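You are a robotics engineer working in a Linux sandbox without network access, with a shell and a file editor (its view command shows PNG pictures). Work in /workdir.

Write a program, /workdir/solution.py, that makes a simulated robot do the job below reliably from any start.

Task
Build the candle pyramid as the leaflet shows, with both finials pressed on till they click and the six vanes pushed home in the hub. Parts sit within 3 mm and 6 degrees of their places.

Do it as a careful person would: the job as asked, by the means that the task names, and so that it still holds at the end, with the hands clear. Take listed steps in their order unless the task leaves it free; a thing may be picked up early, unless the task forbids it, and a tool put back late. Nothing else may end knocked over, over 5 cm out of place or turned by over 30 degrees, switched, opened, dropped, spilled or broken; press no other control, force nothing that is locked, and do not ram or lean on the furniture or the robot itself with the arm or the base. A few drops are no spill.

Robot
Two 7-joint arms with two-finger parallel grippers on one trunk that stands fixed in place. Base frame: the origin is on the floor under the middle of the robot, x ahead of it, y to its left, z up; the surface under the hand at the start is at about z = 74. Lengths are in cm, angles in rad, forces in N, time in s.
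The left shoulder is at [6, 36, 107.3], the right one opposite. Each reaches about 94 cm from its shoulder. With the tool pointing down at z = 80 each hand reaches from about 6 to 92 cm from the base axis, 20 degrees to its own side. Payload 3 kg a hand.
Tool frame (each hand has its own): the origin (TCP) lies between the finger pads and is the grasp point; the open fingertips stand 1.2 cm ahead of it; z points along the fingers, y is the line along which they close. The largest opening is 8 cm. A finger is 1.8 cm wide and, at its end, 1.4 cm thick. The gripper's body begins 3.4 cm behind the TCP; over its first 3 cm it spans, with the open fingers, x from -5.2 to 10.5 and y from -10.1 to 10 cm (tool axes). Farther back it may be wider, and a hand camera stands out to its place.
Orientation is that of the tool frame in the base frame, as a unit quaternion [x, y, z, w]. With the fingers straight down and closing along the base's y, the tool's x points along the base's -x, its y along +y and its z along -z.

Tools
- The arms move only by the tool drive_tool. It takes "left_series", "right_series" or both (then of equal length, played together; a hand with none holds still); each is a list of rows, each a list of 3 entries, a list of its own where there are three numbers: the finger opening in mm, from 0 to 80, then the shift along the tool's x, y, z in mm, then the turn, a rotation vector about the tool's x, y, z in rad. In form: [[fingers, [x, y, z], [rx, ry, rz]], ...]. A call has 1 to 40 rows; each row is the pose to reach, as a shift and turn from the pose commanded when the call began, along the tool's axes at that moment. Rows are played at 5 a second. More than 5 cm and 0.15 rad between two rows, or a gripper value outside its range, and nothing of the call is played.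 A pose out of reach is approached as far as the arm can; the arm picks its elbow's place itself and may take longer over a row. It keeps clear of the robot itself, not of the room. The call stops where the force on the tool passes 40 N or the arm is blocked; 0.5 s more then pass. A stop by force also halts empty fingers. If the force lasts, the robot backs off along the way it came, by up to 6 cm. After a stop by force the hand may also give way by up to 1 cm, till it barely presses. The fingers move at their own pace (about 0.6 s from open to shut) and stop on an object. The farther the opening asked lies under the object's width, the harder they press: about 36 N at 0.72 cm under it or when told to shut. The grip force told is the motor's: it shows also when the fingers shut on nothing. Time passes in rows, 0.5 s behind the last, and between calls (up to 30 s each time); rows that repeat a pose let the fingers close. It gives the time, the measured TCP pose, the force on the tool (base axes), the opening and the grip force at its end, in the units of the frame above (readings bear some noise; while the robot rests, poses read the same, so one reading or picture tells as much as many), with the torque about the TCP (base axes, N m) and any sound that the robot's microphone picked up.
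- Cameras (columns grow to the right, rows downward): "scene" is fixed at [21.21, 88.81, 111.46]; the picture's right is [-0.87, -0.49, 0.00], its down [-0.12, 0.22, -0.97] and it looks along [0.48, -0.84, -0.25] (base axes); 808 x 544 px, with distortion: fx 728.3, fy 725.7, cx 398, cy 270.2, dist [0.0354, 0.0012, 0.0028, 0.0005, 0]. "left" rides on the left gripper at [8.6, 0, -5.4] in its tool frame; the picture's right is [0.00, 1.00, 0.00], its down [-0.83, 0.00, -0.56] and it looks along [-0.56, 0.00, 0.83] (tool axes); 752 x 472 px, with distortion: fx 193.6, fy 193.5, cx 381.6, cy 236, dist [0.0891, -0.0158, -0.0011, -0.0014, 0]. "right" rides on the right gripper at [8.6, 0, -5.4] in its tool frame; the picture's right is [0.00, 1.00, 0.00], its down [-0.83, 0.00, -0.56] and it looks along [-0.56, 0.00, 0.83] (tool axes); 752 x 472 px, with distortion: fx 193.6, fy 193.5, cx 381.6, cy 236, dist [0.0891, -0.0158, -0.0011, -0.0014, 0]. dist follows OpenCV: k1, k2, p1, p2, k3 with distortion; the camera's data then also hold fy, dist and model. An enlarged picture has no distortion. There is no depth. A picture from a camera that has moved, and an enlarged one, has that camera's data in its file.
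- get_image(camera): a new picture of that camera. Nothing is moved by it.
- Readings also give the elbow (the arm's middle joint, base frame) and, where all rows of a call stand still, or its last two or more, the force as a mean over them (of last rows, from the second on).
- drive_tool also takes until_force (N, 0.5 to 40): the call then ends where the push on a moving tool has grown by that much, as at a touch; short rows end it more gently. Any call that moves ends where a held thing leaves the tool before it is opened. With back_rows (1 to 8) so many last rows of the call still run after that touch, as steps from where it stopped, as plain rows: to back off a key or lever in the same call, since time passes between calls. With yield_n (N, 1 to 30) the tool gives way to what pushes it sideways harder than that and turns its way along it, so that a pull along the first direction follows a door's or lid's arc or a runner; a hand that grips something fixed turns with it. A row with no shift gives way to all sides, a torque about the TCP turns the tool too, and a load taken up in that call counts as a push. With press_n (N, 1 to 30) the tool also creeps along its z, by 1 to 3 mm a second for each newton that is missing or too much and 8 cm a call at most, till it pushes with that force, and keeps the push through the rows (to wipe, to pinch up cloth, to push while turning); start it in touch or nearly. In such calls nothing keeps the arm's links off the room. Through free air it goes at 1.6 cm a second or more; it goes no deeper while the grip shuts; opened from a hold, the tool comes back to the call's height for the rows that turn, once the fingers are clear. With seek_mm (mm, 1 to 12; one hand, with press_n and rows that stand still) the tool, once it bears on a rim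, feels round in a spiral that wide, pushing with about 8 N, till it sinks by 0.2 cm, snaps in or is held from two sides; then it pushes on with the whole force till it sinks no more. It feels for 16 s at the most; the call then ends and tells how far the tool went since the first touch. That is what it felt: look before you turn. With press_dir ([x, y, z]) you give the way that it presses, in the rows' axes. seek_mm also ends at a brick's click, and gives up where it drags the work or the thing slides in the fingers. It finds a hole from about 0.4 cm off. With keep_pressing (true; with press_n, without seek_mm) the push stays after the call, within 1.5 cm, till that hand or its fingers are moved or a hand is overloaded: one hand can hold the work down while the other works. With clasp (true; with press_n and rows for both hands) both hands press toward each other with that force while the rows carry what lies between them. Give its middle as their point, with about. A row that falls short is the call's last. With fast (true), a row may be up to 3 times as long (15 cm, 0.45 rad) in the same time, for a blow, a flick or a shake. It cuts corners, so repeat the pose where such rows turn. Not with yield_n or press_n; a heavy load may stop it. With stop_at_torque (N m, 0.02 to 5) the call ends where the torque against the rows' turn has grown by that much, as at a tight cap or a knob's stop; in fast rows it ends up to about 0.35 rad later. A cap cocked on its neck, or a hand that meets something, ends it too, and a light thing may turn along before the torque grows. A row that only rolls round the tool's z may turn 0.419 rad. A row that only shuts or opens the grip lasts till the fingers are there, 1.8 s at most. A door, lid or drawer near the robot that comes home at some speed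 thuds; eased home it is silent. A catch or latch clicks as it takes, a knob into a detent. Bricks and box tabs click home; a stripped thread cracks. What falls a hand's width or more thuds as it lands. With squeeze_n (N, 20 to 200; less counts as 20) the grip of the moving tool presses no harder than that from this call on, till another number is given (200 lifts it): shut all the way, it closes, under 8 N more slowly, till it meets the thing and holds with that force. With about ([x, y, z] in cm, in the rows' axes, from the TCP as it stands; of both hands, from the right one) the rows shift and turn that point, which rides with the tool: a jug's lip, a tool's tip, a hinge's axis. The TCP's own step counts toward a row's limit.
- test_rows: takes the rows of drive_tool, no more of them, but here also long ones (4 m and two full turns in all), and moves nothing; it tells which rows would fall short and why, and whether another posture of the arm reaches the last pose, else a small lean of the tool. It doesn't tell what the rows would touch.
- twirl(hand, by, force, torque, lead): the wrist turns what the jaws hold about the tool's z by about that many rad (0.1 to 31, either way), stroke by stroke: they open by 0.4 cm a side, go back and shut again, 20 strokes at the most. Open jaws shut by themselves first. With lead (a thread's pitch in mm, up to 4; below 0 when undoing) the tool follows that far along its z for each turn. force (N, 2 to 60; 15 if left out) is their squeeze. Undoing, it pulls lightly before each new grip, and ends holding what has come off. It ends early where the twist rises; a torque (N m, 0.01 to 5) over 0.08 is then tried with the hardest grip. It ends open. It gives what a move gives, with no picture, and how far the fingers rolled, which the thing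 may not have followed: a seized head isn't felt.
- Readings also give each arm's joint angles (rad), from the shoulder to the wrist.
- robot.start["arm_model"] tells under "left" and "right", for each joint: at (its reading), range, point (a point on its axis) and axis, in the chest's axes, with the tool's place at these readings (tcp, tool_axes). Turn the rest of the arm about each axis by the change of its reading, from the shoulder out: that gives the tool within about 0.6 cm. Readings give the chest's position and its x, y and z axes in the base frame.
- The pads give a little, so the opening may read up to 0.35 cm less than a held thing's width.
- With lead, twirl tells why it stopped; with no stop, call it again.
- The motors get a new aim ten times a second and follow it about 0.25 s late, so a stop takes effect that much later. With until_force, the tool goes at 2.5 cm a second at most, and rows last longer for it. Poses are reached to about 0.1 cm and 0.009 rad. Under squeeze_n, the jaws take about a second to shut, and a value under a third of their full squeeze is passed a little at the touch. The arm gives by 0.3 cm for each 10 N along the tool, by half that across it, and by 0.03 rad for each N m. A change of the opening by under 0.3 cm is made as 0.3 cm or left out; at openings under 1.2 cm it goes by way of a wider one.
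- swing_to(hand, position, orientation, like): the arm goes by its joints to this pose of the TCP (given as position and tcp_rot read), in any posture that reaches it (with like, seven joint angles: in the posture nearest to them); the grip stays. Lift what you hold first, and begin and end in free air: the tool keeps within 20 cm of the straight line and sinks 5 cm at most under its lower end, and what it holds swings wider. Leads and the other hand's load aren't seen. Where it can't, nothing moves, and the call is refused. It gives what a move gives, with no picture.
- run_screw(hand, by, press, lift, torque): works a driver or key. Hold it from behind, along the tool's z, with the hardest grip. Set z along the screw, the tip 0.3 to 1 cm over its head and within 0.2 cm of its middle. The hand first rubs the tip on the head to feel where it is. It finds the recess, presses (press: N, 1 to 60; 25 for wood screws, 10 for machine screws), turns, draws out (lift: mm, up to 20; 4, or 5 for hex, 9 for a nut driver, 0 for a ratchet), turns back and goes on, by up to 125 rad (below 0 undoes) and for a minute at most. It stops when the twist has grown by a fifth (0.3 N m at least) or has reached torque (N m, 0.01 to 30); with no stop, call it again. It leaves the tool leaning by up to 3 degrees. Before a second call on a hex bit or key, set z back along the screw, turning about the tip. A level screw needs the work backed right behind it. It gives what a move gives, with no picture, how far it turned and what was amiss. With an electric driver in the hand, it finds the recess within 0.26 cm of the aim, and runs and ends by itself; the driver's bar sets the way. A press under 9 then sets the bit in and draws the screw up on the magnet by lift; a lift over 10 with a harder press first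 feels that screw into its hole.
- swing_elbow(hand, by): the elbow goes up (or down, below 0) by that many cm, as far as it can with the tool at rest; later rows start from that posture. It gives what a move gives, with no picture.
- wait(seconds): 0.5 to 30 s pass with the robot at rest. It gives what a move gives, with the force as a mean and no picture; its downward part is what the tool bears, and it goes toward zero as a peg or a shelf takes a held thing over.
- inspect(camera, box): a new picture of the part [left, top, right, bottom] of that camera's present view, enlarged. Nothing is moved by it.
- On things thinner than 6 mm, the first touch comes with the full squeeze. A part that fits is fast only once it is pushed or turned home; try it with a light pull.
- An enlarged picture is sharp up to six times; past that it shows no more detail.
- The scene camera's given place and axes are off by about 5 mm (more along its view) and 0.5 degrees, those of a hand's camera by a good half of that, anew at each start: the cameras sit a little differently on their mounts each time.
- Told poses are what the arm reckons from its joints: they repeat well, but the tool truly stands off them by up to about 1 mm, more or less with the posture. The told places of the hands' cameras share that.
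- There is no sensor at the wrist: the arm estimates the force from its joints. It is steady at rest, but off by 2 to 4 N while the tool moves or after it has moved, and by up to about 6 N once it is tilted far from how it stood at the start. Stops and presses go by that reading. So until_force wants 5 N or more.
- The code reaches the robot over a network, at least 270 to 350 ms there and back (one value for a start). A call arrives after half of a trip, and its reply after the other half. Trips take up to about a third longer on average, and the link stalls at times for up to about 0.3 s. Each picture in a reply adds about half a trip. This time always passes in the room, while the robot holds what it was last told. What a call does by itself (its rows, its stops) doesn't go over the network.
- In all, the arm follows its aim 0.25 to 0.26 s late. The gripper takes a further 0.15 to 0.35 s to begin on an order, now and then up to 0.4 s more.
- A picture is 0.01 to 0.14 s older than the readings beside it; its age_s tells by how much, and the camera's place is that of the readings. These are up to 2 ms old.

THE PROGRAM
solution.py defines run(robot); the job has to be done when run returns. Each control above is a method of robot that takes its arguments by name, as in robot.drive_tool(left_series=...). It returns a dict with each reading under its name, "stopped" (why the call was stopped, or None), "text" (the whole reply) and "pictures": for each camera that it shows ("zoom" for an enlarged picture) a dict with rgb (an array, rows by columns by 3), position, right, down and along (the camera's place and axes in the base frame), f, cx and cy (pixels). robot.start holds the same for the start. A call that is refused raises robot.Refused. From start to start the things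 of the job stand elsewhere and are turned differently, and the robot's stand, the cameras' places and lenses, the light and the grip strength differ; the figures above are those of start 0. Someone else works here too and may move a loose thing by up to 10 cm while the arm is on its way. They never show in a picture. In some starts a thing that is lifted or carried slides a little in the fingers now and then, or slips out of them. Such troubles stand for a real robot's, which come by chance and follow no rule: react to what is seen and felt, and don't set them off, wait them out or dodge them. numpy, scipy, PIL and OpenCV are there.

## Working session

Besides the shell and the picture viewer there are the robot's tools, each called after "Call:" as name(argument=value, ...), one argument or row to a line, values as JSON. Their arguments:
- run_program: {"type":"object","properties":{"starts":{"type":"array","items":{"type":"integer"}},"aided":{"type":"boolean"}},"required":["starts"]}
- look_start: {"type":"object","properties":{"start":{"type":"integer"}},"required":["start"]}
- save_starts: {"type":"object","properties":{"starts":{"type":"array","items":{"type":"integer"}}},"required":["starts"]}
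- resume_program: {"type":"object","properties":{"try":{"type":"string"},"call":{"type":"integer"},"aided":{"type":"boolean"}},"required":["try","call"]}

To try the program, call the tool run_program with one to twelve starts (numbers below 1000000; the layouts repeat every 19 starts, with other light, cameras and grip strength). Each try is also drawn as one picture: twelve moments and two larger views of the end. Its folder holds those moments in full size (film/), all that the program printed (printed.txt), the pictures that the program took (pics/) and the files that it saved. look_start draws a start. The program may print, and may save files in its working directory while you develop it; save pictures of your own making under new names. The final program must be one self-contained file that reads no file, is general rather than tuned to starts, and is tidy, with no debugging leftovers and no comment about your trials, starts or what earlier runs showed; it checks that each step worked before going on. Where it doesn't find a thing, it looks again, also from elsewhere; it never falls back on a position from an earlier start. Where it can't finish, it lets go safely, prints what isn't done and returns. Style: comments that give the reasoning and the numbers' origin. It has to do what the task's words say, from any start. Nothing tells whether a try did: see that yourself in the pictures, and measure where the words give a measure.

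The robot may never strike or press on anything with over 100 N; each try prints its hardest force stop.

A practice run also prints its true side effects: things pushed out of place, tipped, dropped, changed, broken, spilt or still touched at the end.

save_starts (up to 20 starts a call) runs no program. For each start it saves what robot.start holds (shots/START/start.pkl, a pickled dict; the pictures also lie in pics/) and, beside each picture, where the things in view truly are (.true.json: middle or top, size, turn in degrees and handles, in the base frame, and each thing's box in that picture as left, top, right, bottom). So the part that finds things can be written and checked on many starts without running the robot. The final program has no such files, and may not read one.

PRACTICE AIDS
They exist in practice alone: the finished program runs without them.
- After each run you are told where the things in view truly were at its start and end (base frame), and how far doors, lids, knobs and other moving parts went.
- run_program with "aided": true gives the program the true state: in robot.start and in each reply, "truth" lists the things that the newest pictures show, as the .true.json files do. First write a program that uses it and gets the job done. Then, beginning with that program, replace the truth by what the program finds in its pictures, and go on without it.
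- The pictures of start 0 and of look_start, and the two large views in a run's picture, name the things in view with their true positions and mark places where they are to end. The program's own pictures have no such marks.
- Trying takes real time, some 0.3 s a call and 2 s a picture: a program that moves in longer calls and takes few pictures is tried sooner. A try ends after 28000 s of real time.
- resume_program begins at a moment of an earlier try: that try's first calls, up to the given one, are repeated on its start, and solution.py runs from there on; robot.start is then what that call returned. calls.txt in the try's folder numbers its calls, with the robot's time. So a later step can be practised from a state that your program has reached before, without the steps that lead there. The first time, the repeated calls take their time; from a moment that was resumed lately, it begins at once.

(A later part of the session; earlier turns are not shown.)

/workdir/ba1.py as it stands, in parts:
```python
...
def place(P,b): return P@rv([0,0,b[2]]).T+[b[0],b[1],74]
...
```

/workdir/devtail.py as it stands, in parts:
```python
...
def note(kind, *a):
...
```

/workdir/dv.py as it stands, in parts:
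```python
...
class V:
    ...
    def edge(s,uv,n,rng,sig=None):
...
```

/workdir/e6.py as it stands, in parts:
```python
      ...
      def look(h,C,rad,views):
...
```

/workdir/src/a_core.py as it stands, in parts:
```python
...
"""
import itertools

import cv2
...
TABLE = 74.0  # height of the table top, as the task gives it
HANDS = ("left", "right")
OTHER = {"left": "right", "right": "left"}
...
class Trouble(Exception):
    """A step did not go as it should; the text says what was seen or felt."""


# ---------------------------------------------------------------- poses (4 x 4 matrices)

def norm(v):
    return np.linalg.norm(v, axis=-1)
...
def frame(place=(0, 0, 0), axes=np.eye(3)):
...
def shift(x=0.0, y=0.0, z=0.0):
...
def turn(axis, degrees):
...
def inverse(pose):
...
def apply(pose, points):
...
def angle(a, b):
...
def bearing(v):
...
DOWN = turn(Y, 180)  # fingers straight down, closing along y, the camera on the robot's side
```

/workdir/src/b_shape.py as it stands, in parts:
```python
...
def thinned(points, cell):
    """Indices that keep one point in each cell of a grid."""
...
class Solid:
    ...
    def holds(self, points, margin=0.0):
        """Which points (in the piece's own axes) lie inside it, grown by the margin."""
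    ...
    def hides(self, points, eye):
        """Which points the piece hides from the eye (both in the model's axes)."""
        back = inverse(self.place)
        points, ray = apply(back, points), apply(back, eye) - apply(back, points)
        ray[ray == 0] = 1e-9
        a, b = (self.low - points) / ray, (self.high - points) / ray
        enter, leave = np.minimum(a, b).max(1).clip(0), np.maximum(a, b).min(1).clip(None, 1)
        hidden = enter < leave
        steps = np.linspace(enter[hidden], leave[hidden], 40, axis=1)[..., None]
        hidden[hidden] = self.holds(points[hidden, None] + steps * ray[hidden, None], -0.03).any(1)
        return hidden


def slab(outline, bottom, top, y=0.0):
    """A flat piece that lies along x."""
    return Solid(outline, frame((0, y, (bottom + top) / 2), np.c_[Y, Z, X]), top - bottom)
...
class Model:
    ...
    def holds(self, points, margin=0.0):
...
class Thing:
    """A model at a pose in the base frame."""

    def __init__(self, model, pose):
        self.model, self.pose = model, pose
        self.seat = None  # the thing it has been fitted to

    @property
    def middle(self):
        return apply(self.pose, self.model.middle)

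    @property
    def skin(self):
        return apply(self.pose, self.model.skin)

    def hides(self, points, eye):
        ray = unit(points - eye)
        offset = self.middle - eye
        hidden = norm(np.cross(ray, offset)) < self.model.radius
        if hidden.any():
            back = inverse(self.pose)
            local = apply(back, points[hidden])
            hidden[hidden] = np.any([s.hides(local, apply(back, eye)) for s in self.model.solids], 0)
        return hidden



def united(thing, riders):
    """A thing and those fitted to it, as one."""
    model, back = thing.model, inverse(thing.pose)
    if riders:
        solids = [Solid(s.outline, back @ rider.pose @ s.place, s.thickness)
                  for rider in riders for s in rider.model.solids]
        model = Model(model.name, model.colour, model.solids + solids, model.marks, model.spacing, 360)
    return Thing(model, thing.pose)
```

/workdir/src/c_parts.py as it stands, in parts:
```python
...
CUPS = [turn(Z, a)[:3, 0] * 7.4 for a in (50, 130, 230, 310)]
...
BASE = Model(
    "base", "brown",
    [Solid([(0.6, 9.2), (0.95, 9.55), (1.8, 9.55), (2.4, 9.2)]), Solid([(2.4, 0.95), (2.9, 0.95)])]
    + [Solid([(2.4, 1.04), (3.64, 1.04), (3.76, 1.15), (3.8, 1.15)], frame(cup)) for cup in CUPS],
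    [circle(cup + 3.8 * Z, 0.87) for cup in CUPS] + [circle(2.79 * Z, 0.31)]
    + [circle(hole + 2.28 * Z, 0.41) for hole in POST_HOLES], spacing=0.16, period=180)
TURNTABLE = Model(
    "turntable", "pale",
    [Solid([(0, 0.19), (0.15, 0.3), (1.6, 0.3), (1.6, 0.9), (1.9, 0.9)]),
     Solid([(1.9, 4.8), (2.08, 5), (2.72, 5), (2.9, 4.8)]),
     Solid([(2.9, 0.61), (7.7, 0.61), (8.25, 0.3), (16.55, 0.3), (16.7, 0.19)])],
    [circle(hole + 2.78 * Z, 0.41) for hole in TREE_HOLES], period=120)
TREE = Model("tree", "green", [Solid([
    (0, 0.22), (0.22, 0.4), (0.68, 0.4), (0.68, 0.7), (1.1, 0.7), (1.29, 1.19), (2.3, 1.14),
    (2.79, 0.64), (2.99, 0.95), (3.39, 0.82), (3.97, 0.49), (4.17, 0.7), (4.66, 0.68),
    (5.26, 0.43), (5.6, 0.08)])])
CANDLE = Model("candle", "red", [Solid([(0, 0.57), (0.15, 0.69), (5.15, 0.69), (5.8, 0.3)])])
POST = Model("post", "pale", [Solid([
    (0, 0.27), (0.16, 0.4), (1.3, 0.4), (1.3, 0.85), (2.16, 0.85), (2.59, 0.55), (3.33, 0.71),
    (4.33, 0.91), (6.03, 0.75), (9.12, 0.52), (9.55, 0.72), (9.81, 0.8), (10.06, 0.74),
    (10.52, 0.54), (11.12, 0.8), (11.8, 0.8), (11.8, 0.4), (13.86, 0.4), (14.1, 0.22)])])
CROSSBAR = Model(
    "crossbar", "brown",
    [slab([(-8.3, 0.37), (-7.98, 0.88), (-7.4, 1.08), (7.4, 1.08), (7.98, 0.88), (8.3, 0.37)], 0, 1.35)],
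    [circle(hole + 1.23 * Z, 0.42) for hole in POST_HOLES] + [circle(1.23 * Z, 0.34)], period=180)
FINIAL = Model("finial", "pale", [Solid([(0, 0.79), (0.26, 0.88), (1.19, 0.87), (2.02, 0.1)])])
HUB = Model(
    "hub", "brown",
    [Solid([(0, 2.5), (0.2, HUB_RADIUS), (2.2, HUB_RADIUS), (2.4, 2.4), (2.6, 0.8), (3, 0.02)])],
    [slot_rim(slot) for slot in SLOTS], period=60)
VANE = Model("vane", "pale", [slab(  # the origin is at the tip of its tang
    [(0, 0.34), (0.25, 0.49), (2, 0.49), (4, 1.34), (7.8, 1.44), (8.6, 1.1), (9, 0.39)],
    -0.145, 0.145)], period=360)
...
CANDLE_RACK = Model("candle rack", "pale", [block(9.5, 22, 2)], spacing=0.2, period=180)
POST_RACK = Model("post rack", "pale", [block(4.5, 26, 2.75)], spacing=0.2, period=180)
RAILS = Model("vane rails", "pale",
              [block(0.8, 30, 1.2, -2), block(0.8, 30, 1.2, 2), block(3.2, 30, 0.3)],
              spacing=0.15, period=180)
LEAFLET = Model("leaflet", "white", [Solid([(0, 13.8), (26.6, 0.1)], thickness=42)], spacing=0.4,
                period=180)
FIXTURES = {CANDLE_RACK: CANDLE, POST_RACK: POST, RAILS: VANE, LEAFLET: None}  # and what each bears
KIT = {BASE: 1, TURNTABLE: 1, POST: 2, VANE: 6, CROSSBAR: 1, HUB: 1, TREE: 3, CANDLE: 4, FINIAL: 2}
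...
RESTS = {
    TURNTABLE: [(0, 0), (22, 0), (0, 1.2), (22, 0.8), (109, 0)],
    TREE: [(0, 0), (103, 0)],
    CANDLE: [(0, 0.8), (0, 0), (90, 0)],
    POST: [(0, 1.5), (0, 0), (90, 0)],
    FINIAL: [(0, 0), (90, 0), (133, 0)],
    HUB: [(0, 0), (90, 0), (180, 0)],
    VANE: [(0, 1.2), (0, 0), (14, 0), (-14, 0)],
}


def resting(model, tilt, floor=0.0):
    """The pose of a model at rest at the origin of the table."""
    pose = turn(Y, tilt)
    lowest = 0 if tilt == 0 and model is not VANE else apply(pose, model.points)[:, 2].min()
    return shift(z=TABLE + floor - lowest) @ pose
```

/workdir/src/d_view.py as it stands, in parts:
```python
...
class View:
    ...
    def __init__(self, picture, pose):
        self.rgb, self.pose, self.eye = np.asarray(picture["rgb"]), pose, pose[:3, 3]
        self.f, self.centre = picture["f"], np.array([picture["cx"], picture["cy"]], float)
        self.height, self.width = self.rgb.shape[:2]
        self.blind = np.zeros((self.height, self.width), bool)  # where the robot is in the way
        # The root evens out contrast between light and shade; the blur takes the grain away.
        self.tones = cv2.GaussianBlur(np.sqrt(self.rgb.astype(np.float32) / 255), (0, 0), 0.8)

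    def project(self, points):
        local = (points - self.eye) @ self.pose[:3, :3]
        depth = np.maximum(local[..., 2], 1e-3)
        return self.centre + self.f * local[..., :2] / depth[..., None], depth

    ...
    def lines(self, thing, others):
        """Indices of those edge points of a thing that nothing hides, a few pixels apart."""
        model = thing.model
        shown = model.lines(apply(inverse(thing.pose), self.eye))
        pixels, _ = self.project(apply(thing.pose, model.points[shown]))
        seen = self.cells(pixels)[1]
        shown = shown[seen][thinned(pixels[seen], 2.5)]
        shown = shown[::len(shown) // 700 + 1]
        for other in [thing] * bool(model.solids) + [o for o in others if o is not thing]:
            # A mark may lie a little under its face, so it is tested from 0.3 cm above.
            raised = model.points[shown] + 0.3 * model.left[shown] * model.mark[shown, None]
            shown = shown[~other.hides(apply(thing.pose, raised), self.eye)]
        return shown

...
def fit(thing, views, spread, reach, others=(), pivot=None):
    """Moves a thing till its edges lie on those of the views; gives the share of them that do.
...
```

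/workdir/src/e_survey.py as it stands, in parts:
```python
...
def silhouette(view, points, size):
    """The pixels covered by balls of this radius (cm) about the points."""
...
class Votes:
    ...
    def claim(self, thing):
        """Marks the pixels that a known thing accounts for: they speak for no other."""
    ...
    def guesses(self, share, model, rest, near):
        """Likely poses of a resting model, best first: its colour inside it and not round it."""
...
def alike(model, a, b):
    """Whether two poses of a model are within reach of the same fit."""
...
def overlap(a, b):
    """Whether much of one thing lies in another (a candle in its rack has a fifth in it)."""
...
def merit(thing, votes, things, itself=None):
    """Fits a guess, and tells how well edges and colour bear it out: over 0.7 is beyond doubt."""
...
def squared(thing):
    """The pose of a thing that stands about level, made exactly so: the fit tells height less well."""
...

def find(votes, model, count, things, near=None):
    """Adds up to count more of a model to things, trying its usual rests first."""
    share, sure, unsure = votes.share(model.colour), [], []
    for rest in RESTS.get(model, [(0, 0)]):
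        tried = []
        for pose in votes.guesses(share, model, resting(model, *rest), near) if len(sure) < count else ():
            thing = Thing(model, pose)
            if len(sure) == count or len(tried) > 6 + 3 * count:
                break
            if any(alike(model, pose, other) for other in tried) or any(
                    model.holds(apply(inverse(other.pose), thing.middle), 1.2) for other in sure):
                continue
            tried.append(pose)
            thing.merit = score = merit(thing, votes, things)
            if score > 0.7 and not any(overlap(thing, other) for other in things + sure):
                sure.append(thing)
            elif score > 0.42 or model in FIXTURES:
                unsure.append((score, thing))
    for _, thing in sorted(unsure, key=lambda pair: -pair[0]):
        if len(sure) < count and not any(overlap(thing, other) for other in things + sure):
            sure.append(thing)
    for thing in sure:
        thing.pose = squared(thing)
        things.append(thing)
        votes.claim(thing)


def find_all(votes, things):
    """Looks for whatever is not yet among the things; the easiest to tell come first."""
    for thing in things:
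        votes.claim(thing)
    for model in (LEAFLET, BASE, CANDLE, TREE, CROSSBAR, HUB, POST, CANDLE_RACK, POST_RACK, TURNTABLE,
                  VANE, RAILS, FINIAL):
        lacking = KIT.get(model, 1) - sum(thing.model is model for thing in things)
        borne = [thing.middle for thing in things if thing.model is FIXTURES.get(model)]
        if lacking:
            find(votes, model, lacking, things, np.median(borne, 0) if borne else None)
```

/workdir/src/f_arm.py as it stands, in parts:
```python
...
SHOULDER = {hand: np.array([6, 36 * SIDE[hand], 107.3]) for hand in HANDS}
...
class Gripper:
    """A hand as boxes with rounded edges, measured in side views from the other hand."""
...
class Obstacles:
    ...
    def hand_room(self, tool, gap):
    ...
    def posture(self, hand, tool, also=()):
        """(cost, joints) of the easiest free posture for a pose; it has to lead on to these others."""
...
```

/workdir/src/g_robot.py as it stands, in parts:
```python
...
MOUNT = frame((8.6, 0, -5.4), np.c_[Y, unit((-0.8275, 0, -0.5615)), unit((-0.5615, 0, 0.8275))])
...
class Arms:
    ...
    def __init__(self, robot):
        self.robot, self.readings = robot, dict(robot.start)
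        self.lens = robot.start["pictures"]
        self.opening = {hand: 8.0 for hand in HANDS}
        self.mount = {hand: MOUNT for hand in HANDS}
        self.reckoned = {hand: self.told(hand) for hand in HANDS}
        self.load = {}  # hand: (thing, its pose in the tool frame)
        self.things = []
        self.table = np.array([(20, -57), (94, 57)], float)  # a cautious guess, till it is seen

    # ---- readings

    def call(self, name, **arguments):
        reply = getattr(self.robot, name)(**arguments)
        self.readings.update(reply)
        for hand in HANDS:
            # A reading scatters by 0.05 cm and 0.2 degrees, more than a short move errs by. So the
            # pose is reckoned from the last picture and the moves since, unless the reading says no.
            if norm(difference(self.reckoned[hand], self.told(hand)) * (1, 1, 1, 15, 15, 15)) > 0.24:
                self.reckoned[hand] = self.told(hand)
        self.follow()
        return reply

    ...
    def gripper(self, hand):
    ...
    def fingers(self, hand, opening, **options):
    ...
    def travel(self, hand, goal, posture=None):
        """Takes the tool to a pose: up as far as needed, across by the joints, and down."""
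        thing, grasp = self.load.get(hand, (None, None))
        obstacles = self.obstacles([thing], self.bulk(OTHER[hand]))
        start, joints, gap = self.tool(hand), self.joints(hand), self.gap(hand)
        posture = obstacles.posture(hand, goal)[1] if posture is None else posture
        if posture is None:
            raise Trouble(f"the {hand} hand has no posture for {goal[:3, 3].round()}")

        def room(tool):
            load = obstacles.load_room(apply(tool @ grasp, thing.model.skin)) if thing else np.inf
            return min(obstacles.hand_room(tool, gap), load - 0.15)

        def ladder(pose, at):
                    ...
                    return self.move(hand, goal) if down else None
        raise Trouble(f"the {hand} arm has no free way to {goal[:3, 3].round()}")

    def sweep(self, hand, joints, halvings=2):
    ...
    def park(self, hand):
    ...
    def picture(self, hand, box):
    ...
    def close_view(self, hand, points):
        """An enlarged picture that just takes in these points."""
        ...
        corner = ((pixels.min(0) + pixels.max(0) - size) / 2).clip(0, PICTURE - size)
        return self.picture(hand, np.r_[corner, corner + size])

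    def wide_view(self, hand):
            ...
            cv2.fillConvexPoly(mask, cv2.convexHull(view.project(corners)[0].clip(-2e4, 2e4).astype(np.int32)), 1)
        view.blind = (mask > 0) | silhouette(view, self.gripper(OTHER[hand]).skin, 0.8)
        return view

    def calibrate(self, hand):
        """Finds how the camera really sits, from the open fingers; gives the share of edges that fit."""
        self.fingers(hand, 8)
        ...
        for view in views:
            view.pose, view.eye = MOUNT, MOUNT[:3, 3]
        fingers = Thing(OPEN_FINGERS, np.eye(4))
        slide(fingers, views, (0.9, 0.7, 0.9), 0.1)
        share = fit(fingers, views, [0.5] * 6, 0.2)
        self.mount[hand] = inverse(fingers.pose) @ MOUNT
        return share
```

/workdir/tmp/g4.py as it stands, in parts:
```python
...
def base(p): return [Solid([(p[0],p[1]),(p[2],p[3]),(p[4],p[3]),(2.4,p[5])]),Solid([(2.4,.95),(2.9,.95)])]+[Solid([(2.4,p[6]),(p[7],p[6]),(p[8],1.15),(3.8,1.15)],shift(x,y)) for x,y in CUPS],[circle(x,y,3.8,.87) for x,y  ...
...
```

```bash
cd /workdir; cp -r src tmp/src_old; python3 - <<'E'
import re
def sub(f,a,b,n=1):
    s=open(f).read(); assert s.count(a)>=1,(f,a); open(f,'w').write(s.replace(a,b) if n==0 else s.replace(a,b,n))
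sub('src/a_core.py','import itertools\n','import collections\nimport functools\nimport itertools\n')
sub('src/b_shape.py','''        self.seat = None  # the thing it has been fitted to
''','''        self.seat = None  # the thing it has been fitted to
        self.sure = True  # False while only wide pictures speak for it, and not beyond doubt
        self.clicked = False
''')
sub('src/b_shape.py','''        return hidden



def united''','''        return hidden


def united''')
sub('src/b_shape.py','''    return Thing(model, thing.pose)
''','''    return Thing(model, thing.pose)

''')
sub('src/c_parts.py','''    VANE: [(0, 1.2), (0, 0), (14, 0), (-14, 0)],
}
''','''    VANE: [(0, 1.2), (0, 0), (14, 0), (-14, 0)],
}
LEDGES = (2.4, 2, 1.2, 4.2)  # where else a fallen part may lie: base, candle rack, rails, turntable


def tilts(model):
    return list(dict.fromkeys(tilt for tilt, _ in RESTS.get(model, [(0, 0)])))
''')
sub('src/d_view.py','''        self.rgb, self.pose, self.eye = np.asarray(picture["rgb"]), pose, pose[:3, 3]
''','''        self.rgb, self.pose = np.asarray(picture["rgb"]), pose
''')
sub('src/d_view.py','''        self.blind = np.zeros((self.height, self.width), bool)  # where the robot is in the way
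''','''        self.blind = np.zeros((self.height, self.width), bool)  # where the robot is in the way
        self.hands = []  # the same for a close picture: the grippers as they stood
''')
sub('src/d_view.py','''    def project(self, points):''','''    @property
    def eye(self):
        return self.pose[:3, 3]

    def project(self, points):''')
sub('src/d_view.py','''[o for o in others if o is not thing]:''','''[o for o in others if o is not thing] + self.hands:''')
s=open('src/e_survey.py').read()
s=s[:s.index('def find(votes')]+'''def find(votes, model, count, things, near=None):
    """Adds up to count more of a model to things, trying its usual rests first."""
    share, sure, unsure = votes.share(model.colour), [], []
    # A finial is some ten pixels wide: how it lies is left to a closer look.
    usual = [(0, 0)] if model is FINIAL else RESTS.get(model, [(0, 0)])
    fallen = list(itertools.product(dict(usual), LEDGES)) if model in RESTS else []
    for rank, rest in enumerate(usual + fallen):
        if len(sure) == count or rank == len(usual) and len(sure + unsure) >= count:
            break
        tried = []
        for pose in votes.guesses(share, model, resting(model, *rest), near):
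            thing = Thing(model, pose)
            if len(sure) == count or len(tried) > 6 + 3 * count:
                break
            if any(alike(model, pose, other) for other in tried) or any(
                    model.holds(apply(inverse(other.pose), thing.middle), 1.2) for other in sure):
                continue
            tried.append(pose)
            score = merit(thing, votes, things)
            thing.sure = score > 0.7 and rank < len(usual) and model is not FINIAL or model in FIXTURES
            if any(overlap(thing, other) for other in things + sure):
                continue
            if score > 0.7:
                sure.append(thing)
            elif score > (0.3 if model is FINIAL else 0.42) or model in FIXTURES:
                unsure.append((score, thing))
    for _, thing in sorted(unsure, key=lambda pair: -pair[0]):
        if len(sure) < count and not any(overlap(thing, other) for other in sure):
            sure.append(thing)
    for thing in sure:
        thing.pose = squared(thing)
        things.append(thing)
        votes.claim(thing)


def lacking(things, model):
    return KIT.get(model, 1) - sum(thing.model is model for thing in things)


def find_all(votes, things):
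    """Looks for whatever is not yet among the things; the easiest to tell come first."""
    for thing in things:
        votes.claim(thing)
    for model in (LEAFLET, BASE, CANDLE, TREE, CROSSBAR, HUB, POST, CANDLE_RACK, POST_RACK, TURNTABLE,
                  VANE, RAILS, FINIAL):
        borne = [thing.middle for thing in things if thing.model is FIXTURES.get(model)]
        if lacking(things, model):
            find(votes, model, lacking(things, model), things, np.median(borne, 0) if borne else None)
    for rack, part in itertools.product(things, things):
        if FIXTURES.get(rack.model) is part.model and part.model.round and part.pose[2, 2] > 0.999 \\
                and rack.model.holds(apply(inverse(rack.pose), part.pose[:3, 3] + 0.2 * Z)):
            part.pose[2, 3] = TABLE + RESTS[part.model][0][1]  # it stands in a hole, not on the table
'''
open('src/e_survey.py','w').write(s)
E
cat > src/h_plan.py <<'E'


# ---------------------------------------------------------------- choosing grasps

# Points of each part that the middle of the pads may take, the best first. They lie on straight
# stretches, where a pad touches along a line and the part cannot swivel.
HOLDS = {
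    BASE: [cup + 3.45 * Z for cup in CUPS],
    TURNTABLE: [14.2 * Z, 11 * Z, 6.4 * Z],
    TREE: [2.3 * Z, 3.65 * Z, 4.5 * Z],
    CANDLE: [4 * Z, 3.1 * Z],
    POST: [11.2 * Z, 4.6 * Z],
    CROSSBAR: [x * X + 1.05 * Z for x in (2.8, -2.8, 1.4, -1.4)],  # the spindle comes up at 0
    FINIAL: [1.1 * Z, 1.4 * Z],
    HUB: [1.35 * Z, 1.8 * Z],
    VANE: [5.55 * X + 0.4 * Z],  # between the rails that it lies on, and clear of their floor
}
PAD = 0.3  # the middle of the pads lies this far ahead of the TCP
SPARE = 0.35  # each finger opens this far beyond the part
APPROACH = 5  # a grasp begins this far back along the fingers, where the camera sees the part well

# A hand is to take a part, with the tool at grip in the part's frame, and bring it to a place.
# It comes down offside by so much along the tool's y, so that one finger draws the part in.
Plan = collections.namedtuple("Plan", "cost part place hand grip offside posture")


class Place:
    """Where a part is to go: a pose on its seat (or in the room), and how deep it slides in."""

    def __init__(self, model, seat, local, depth=0.0, turns=None):
        self.model, self.seat, self.local, self.depth = model, seat, local, depth
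        self.out = X if model is VANE and seat else local[2, :3]  # in the part's axes
        turns = range(0, 360, model.period or 20) if turns is None else turns
        self.turns = [turn(self.out, a) for a in turns]  # all of these look alike, or will do

    @property
    def pose(self):
        return self.seat.pose @ self.local if self.seat else self.local

    def above(self, height, turned=np.eye(4)):
        """The part's pose when it has this far still to go."""
        return self.pose @ turned @ frame(height * self.out)

    def shortfall(self, part):
        return apply(inverse(self.pose), part.pose[:3, 3]) @ self.out


def span(model, grip):
    """The width of a part between the pads."""
    x, y, z = apply(inverse(grip), model.points).T
    between = (abs(x) < 0.85) & (abs(z - PAD) < 0.87) & (abs(y) < 3.2)
    return 2 * abs(y[between]).max(initial=0)


def grip_at(hold, spun=0, pitch=0, aside=0):
    """A positive pitch leans the hand with its camera on top; aside holds nearer the fingertips."""
    return frame(hold) @ turn(Z, spun) @ shift(x=aside) @ turn(Y, pitch) @ DOWN @ shift(z=-PAD)


@functools.cache
def grips(model):
    """(cost, grip) for all the ways to hold a part."""
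    if model is VANE:  # the hand has to lean, or its body would meet the next vane in the hub
        leaning = [(cost, grip_at(HOLDS[VANE][0], spun, pitch))
                   for cost, spun, pitch in ((0, 180, -30), (1, 180, -25), (3, 0, 45))]
        return leaning + [(6, grip_at(5.55 * X + 0.78 * Z, spun)) for spun in (0, 180)]  # off the table
    if model is BASE:  # closing toward its middle, the pads bear its weight squarely
        return [(0, grip_at(hold, bearing(hold) + side, pitch))
                for hold in HOLDS[BASE] for side in (90, -90) for pitch in range(-30, 31, 15)]
    return [(rank / 2 + 4 * aside, grip_at(hold, spun, pitch, aside * np.sign(pitch)))
            for rank, hold in enumerate(HOLDS[model]) for spun in range(0, 360, 20 if model.round else 180)
            for pitch in np.arange(-135, 136, 7.5) for aside in (0, 0.35, 0.6)
            if abs(pitch) > 40 or not (aside or pitch % 15)]


def way_out(model, pose):
    """A vane leaves the hub along its length, an upright part along its axis, any other upward."""
    if model is VANE and pose[2, 3] > TABLE + 15:
        return pose[:3, 0]
    return pose[:3, 2] if pose[2, 2] > 0.99 else Z


def levelled(model, pose):
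    """The same pose of a round thing that lies, turned about its axis so that its y is level."""
    if not model.round or model.period or pose[2, 2] > 0.999:
        return pose
    return pose @ turn(Z, bearing(pose[2, :2]))


class Planner:
    """Weighs the ways to take a part and to bring it to a place; slack is given up of the room."""

    def __init__(self, arms, part, place, slack=0.0):
        self.part, self.model, self.place, self.slack = part, part.model, place, slack
        self.others = arms.obstacles([part])
        self.known = {}

    def ease(self, hand, tool, onward, room):
        """(cost, posture) for a pose that the hand fits at with this much room."""
        key = hand, (tool.round(1) + 0).tobytes()
        if key not in self.known:
            self.known[key] = self.others.posture(hand, tool, onward)
        cost, joints = self.known[key]
        return cost + 4 * max(0.6 - room + self.slack, 0), joints

    def room(self, tools, gap):
        least = np.inf
        for tool in tools:
            least = min(least, self.others.hand_room(tool, gap) + self.slack)
            if least < 0:
                break
        return least

    def taking(self, pose, grip, offside):
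        """(tool, the poses before and after it, room for the hand)."""
        width = span(self.model, grip)
        gap, way = width + 2 * (SPARE + abs(offside)), [shift(0, offside, -z) for z in (0, 1.5, 3, APPROACH)]
        tools = [pose @ grip @ step for step in way]
        lifted = frame(2.5 * way_out(self.model, pose)) @ tools[0]
        room = self.room(tools, gap)
        if room > 0:
            own = (Gripper(grip @ step, gap).room(self.model.skin) for step in way)
            room = min(room, self.room([lifted], width)) if min(own) > 0 else -1
        return tools[0], [tools[-1], lifted], room

    def placing(self, grip, turned):
        """The same for setting the part in."""
        tool = self.place.above(0, turned) @ grip
        key = (tool.round(1) + 0).tobytes()
        if key not in self.known:
            width, heights = span(self.model, grip), np.linspace(0, self.place.depth + 2, 4)[1:]
            hovers = [self.place.above(height, turned) @ grip for height in heights]
            room = self.room([tool @ shift(z=-z) for z in (0, 2, 4)], width + 2 * SPARE)
            room = min(room, self.room(hovers, width)) if room > 0 else room
            self.known[key] = tool, [hovers[-1], tool @ shift(z=-4)], room
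        return self.known[key]

    def best_turn(self, hand, grip):
        """(cost, turn, posture) of the easiest way to place the part with this grip."""
        best = np.inf, None, None
        for turned in self.place.turns:
            tool, onward, room = self.placing(grip, turned)
            if room > 0:
                cost, joints = self.ease(hand, tool, onward, room)
                if cost < best[0]:
                    best = cost, turned, joints
        return best

    def candidates(self, pose):
        """(cost, grip, offside), the least leaning first; no hand points up, or closes up and down."""
        found = []
        for cost, grip in grips(self.model):
            here, there = (p[2, :3] @ grip[:3, :3] for p in (pose, self.place.pose))
            if max(here[2], there[2]) < 0.1 and abs(here[1]) < 0.4:
                cost += (angle(here, -Z) + angle(there, -Z)) / 50 + 3 * abs(here[1])
                # A crossbar that lies close to the leaflet or the wall leaves no room over itself.
                found += [(cost + 1.5 * abs(offside), grip, offside)
                          for offside in ((0, 1.3, -1.3, 2.5, -2.5) if self.model is CROSSBAR else (0,))]
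        return sorted(found, key=lambda candidate: candidate[0])

    def plan(self, pose=None):
        """The best plan for the part as it lies, or if it lay at this pose; None if there is none."""
        pose, best, least = self.part.pose if pose is None else pose, None, np.inf
        hands = [hand for hand in HANDS if norm(apply(pose, self.model.middle) - SHOULDER[hand]) < 100]
        for cost, grip, offside in self.candidates(pose):
            if cost + 3 > least:  # two easy postures cost about 3 together
                break
            tool, onward, room = self.taking(pose, grip, offside)
            for hand in hands if room > 0 else ():
                there = self.best_turn(hand, grip)[0]
                if cost + there + 1.5 < least:
                    here, joints = self.ease(hand, tool, onward, room)
                    if cost + here + there < least:
                        least = cost + here + there
                        best = Plan(least, self.part, self.place, hand, grip, offside, joints)
        return best


def room_at(spots, points, table):
    """How far each spot of the table is from these points, and from the table's near edge."""
    return np.minimum(cKDTree(points[:, :2]).query(spots)[0], spots[:, 0] - table[0, 0] + 4)


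def building_site(arms, base):
    """The best place for the base, near both hands and with room all round; None if it can stay."""
    spots = np.array([base.pose[:2, 3], *itertools.product(range(38, 65), range(-18, 19))], float)
    # A hand that takes a round part needs some 8 cm beside it, as it can turn its thin side to the
    # pyramid. At a vane or the crossbar it has no such choice.
    room = room_at(spots, arms.obstacles([base]).points, arms.table) - BASE.radius
    hands = [Gripper(part.pose @ min(grips(part.model), key=lambda grip: grip[0] + grip[1][2, 2])[1], 4).skin
             for part in arms.things if part.model in (VANE, CROSSBAR)]
    clash = 11.5 - room_at(spots, np.vstack(hands + [np.zeros(3)]), arms.table)  # the fan reaches 10.2
    cost = (norm(spots - (48, 0)) / 6) ** 2 + ((8 - room).clip(0) / 2.5) ** 2 + 10 * clash.clip(0)
    cost[1:] += 3 + 100 * (room[1:] < 1.5) + 100 * (spots[1:, 0] < arms.table[0, 0] + 11)
    if cost.argmin() == 0:  # moving it is worth it only for a clear gain
        return None
    return Place(BASE, None, shift(*spots[cost.argmin()], TABLE), turns=range(0, 360, 20))


def waiting_poses(arms, part):
    """Poses on free spots of the table in which a part can wait for another grasp."""
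    spots = np.array(list(itertools.product(range(36, 72, 2), range(-44, 45, 2))), float)
    room = room_at(spots, arms.obstacles([part]).points, arms.table + 8) - part.model.radius
    cost = norm(spots - (50, 22 * np.sign(part.middle[1]))) / 8 + (11 - room).clip(0)
    order = np.argsort(cost)[:(room > 3).sum()]
    for spot in spots[order[thinned(spots[order], 16)][:3]]:
        for tilt in tilts(part.model):
            # A tree or a post that has fallen would hardly stay upright on its peg again.
            if tilt or part.model not in (TREE, POST) or part.pose[2, 2] > 0.9:
                rest = levelled(part.model, resting(part.model, tilt))
                rest = frame(-apply(rest, part.model.middle) * (1, 1, 0)) @ rest
                yaws = range(0, 360, 30) if tilt or not part.model.round else [0]
                yield [shift(*spot) @ turn(Z, yaw) @ rest for yaw in yaws]


def detour(arms, part, place, slack):
    """A plan to lay a part down so that a second grasp can bring it to its place."""
    onward = Planner(arms, part, place, slack)
    for poses in [arms.vacated] if part.model is VANE else waiting_poses(arms, part):
        plans = [(onward.plan(pose), pose) for pose in poses]
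        for _, pose in sorted((pair for pair in plans if pair[0]), key=lambda pair: pair[0].cost)[:4]:
            turns = range(0, 360, 20) if part.model.round and pose[2, 2] > 0.999 else [0]
            plan = Planner(arms, part, Place(part.model, None, pose, turns=turns), slack).plan()
            if plan:
                return plan
    return None


def turning_grip(arms, thing, degrees):
    """(hand, grip, posture) to turn the turntable by its spindle, or the hub between its vanes."""
    hold = 2.35 * Z if thing.model is HUB else HOLDS[TURNTABLE][0]
    obstacles, best = arms.obstacles(), (np.inf, None, None, None)
    for hand, spun in itertools.product(HANDS, range(0, 360, 60)):
        grip = grip_at(hold, spun)
        start, middle, end = (thing.pose @ turn(Z, degrees * share) @ grip for share in (0, 0.5, 1))
        cost, joints = obstacles.posture(hand, middle, [start, end])
        if cost < best[0]:
            best = cost, hand, grip, joints
    if best[1] is None:
        raise Trouble(f"no hand can turn the {thing.model.name}")
    return best[1:]
E
python3 - <<'E'
def sub(f,a,b,n=1):
    s=open(f).read(); assert s.count(a)>=1,(f,a); open(f,'w').write(s.replace(a,b) if n==0 else s.replace(a,b,n))
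f='/workdir/src/g_robot.py'
sub(f,'''        self.things = []
''','''        self.things = []
        self.vacated = []  # poses on the rails that vanes have been taken from
        self.clicks = 0
''')
sub(f,'''        self.readings.update(reply)
''','''        self.readings.update(reply)
        self.clicks += any(word in str(reply.get("heard")) for word in ("snap", "click"))
''')
sub(f,'''        return self.picture(hand, np.r_[corner, corner + size])
''','''        view = self.picture(hand, np.r_[corner, corner + size])
        view.hands = [self.gripper(either) for either in HANDS]
        return view

    def look_round(self, points, count, elevation, distance):
        """Enlarged pictures of these points from several sides, by the nearer hand that is free."""
        target, views = (points.min(0) + points.max(0)) / 2, []
        hand = min(HANDS, key=lambda hand: norm(target - SHOULDER[hand]) + 100 * (hand in self.load))
        self.park(OTHER[hand])
        obstacles = self.obstacles()
        for aside in (-50, 50, 0, 110, -110, 180):
            for farther, steeper in itertools.product((1, 1.3, 1.7), (0, -15, 20)):
                # With the fingers straight down, the camera looks down at 56 degrees.
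                tool = (frame(target) @ turn(Z, bearing(target - SHOULDER[hand]) + aside)
                        @ turn(Y, elevation + steeper - 56) @ DOWN @ frame(-apply(MOUNT, farther * distance * Z)))
                if len(views) < count and obstacles.hand_room(tool, 8) > 2 and self.reach(hand, tool):
                    views.append(self.close_view(hand, points))
                    break
        return views
''')
sub(f,'''        if posture is None:
            raise Trouble(f"the {hand} hand has no posture for {goal[:3, 3].round()}")''','''        if posture is None:
            raise NoWay(f"the {hand} hand has no posture for {goal[:3, 3].round()}")''')
sub(f,'''        raise Trouble(f"the {hand} arm has no free way to {goal[:3, 3].round()}")
''','''        raise NoWay(f"the {hand} arm has no free way to {goal[:3, 3].round()}")

    def reach(self, hand, goal):
        """Travels to a pose that could be done without; False if there is no way."""
        try:
            self.travel(hand, goal)
        except NoWay:
            return False
        return True
''')
sub(f,'''        view.blind = (mask > 0) | silhouette(view, self.gripper(OTHER[hand]).skin, 0.8)
''','''        held = [thing.skin for thing, _ in self.load.values()]
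        view.blind = (mask > 0) | silhouette(view, np.vstack([self.gripper(OTHER[hand]).skin, *held]), 0.8)
''')
sub(f,'''            view.pose, view.eye = MOUNT, MOUNT[:3, 3]
''','''            view.pose = MOUNT
''')
sub(f,'''        """Finds how the camera really sits, from the open fingers; gives the share of edges that fit."""''','''        """Finds how the camera really sits, from the open fingers; False if their edges fit badly."""''')
sub(f,'''        self.mount[hand] = inverse(fingers.pose) @ MOUNT
        return share''','''        note("calibrate", share)
        self.mount[hand] = inverse(fingers.pose) @ MOUNT
        return share > 0.6''')
sub('/workdir/src/a_core.py','''    """A step did not go as it should; the text says what was seen or felt."""
''','''    """A step did not go as it should; the text says what was seen or felt."""


class NoWay(Trouble):
    """An arm cannot get to a pose; nothing has moved."""
''')
E
grep -h 'calibrate' runs/0*/dev.txt | head; grep -h ' look \| seat ' runs/01[01]_start3/dev.txt | awk '{print $2,$4,$5}' | sort | awk '{k=$1" "$2; a[k]=a[k]" "$3} END{for(k in a) print k,a[k]}' | cut -c1-200
```

```text
4 calibrate 0.99
9 calibrate 0.98
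seat post  0.87 0.89 0.92 0.96 0.98 1.00 1.00
look tree  0.66 0.79 0.83 0.87 0.92 0.94
seat turntable  0.85 0.87 0.88 0.88 0.89 0.90 0.91 0.91 0.92 0.92 0.95 0.95
look finial  0.72 0.73 0.97 0.97 0.98 0.99 0.99
look post  0.83 0.86 0.87 0.89
look hub  0.96 0.96
seat base  0.86 0.86 0.88 0.90 0.91 0.91 0.91 0.92 0.93 0.93 0.93 0.93 0.94 0.94 0.94 0.94 0.94 0.94 0.95 0.95 0.95
look turntable  0.87 0.88
look crossbar  0.92 0.98
look candle  0.94 0.96 0.96 0.96 0.97 0.97 0.97 0.99
```

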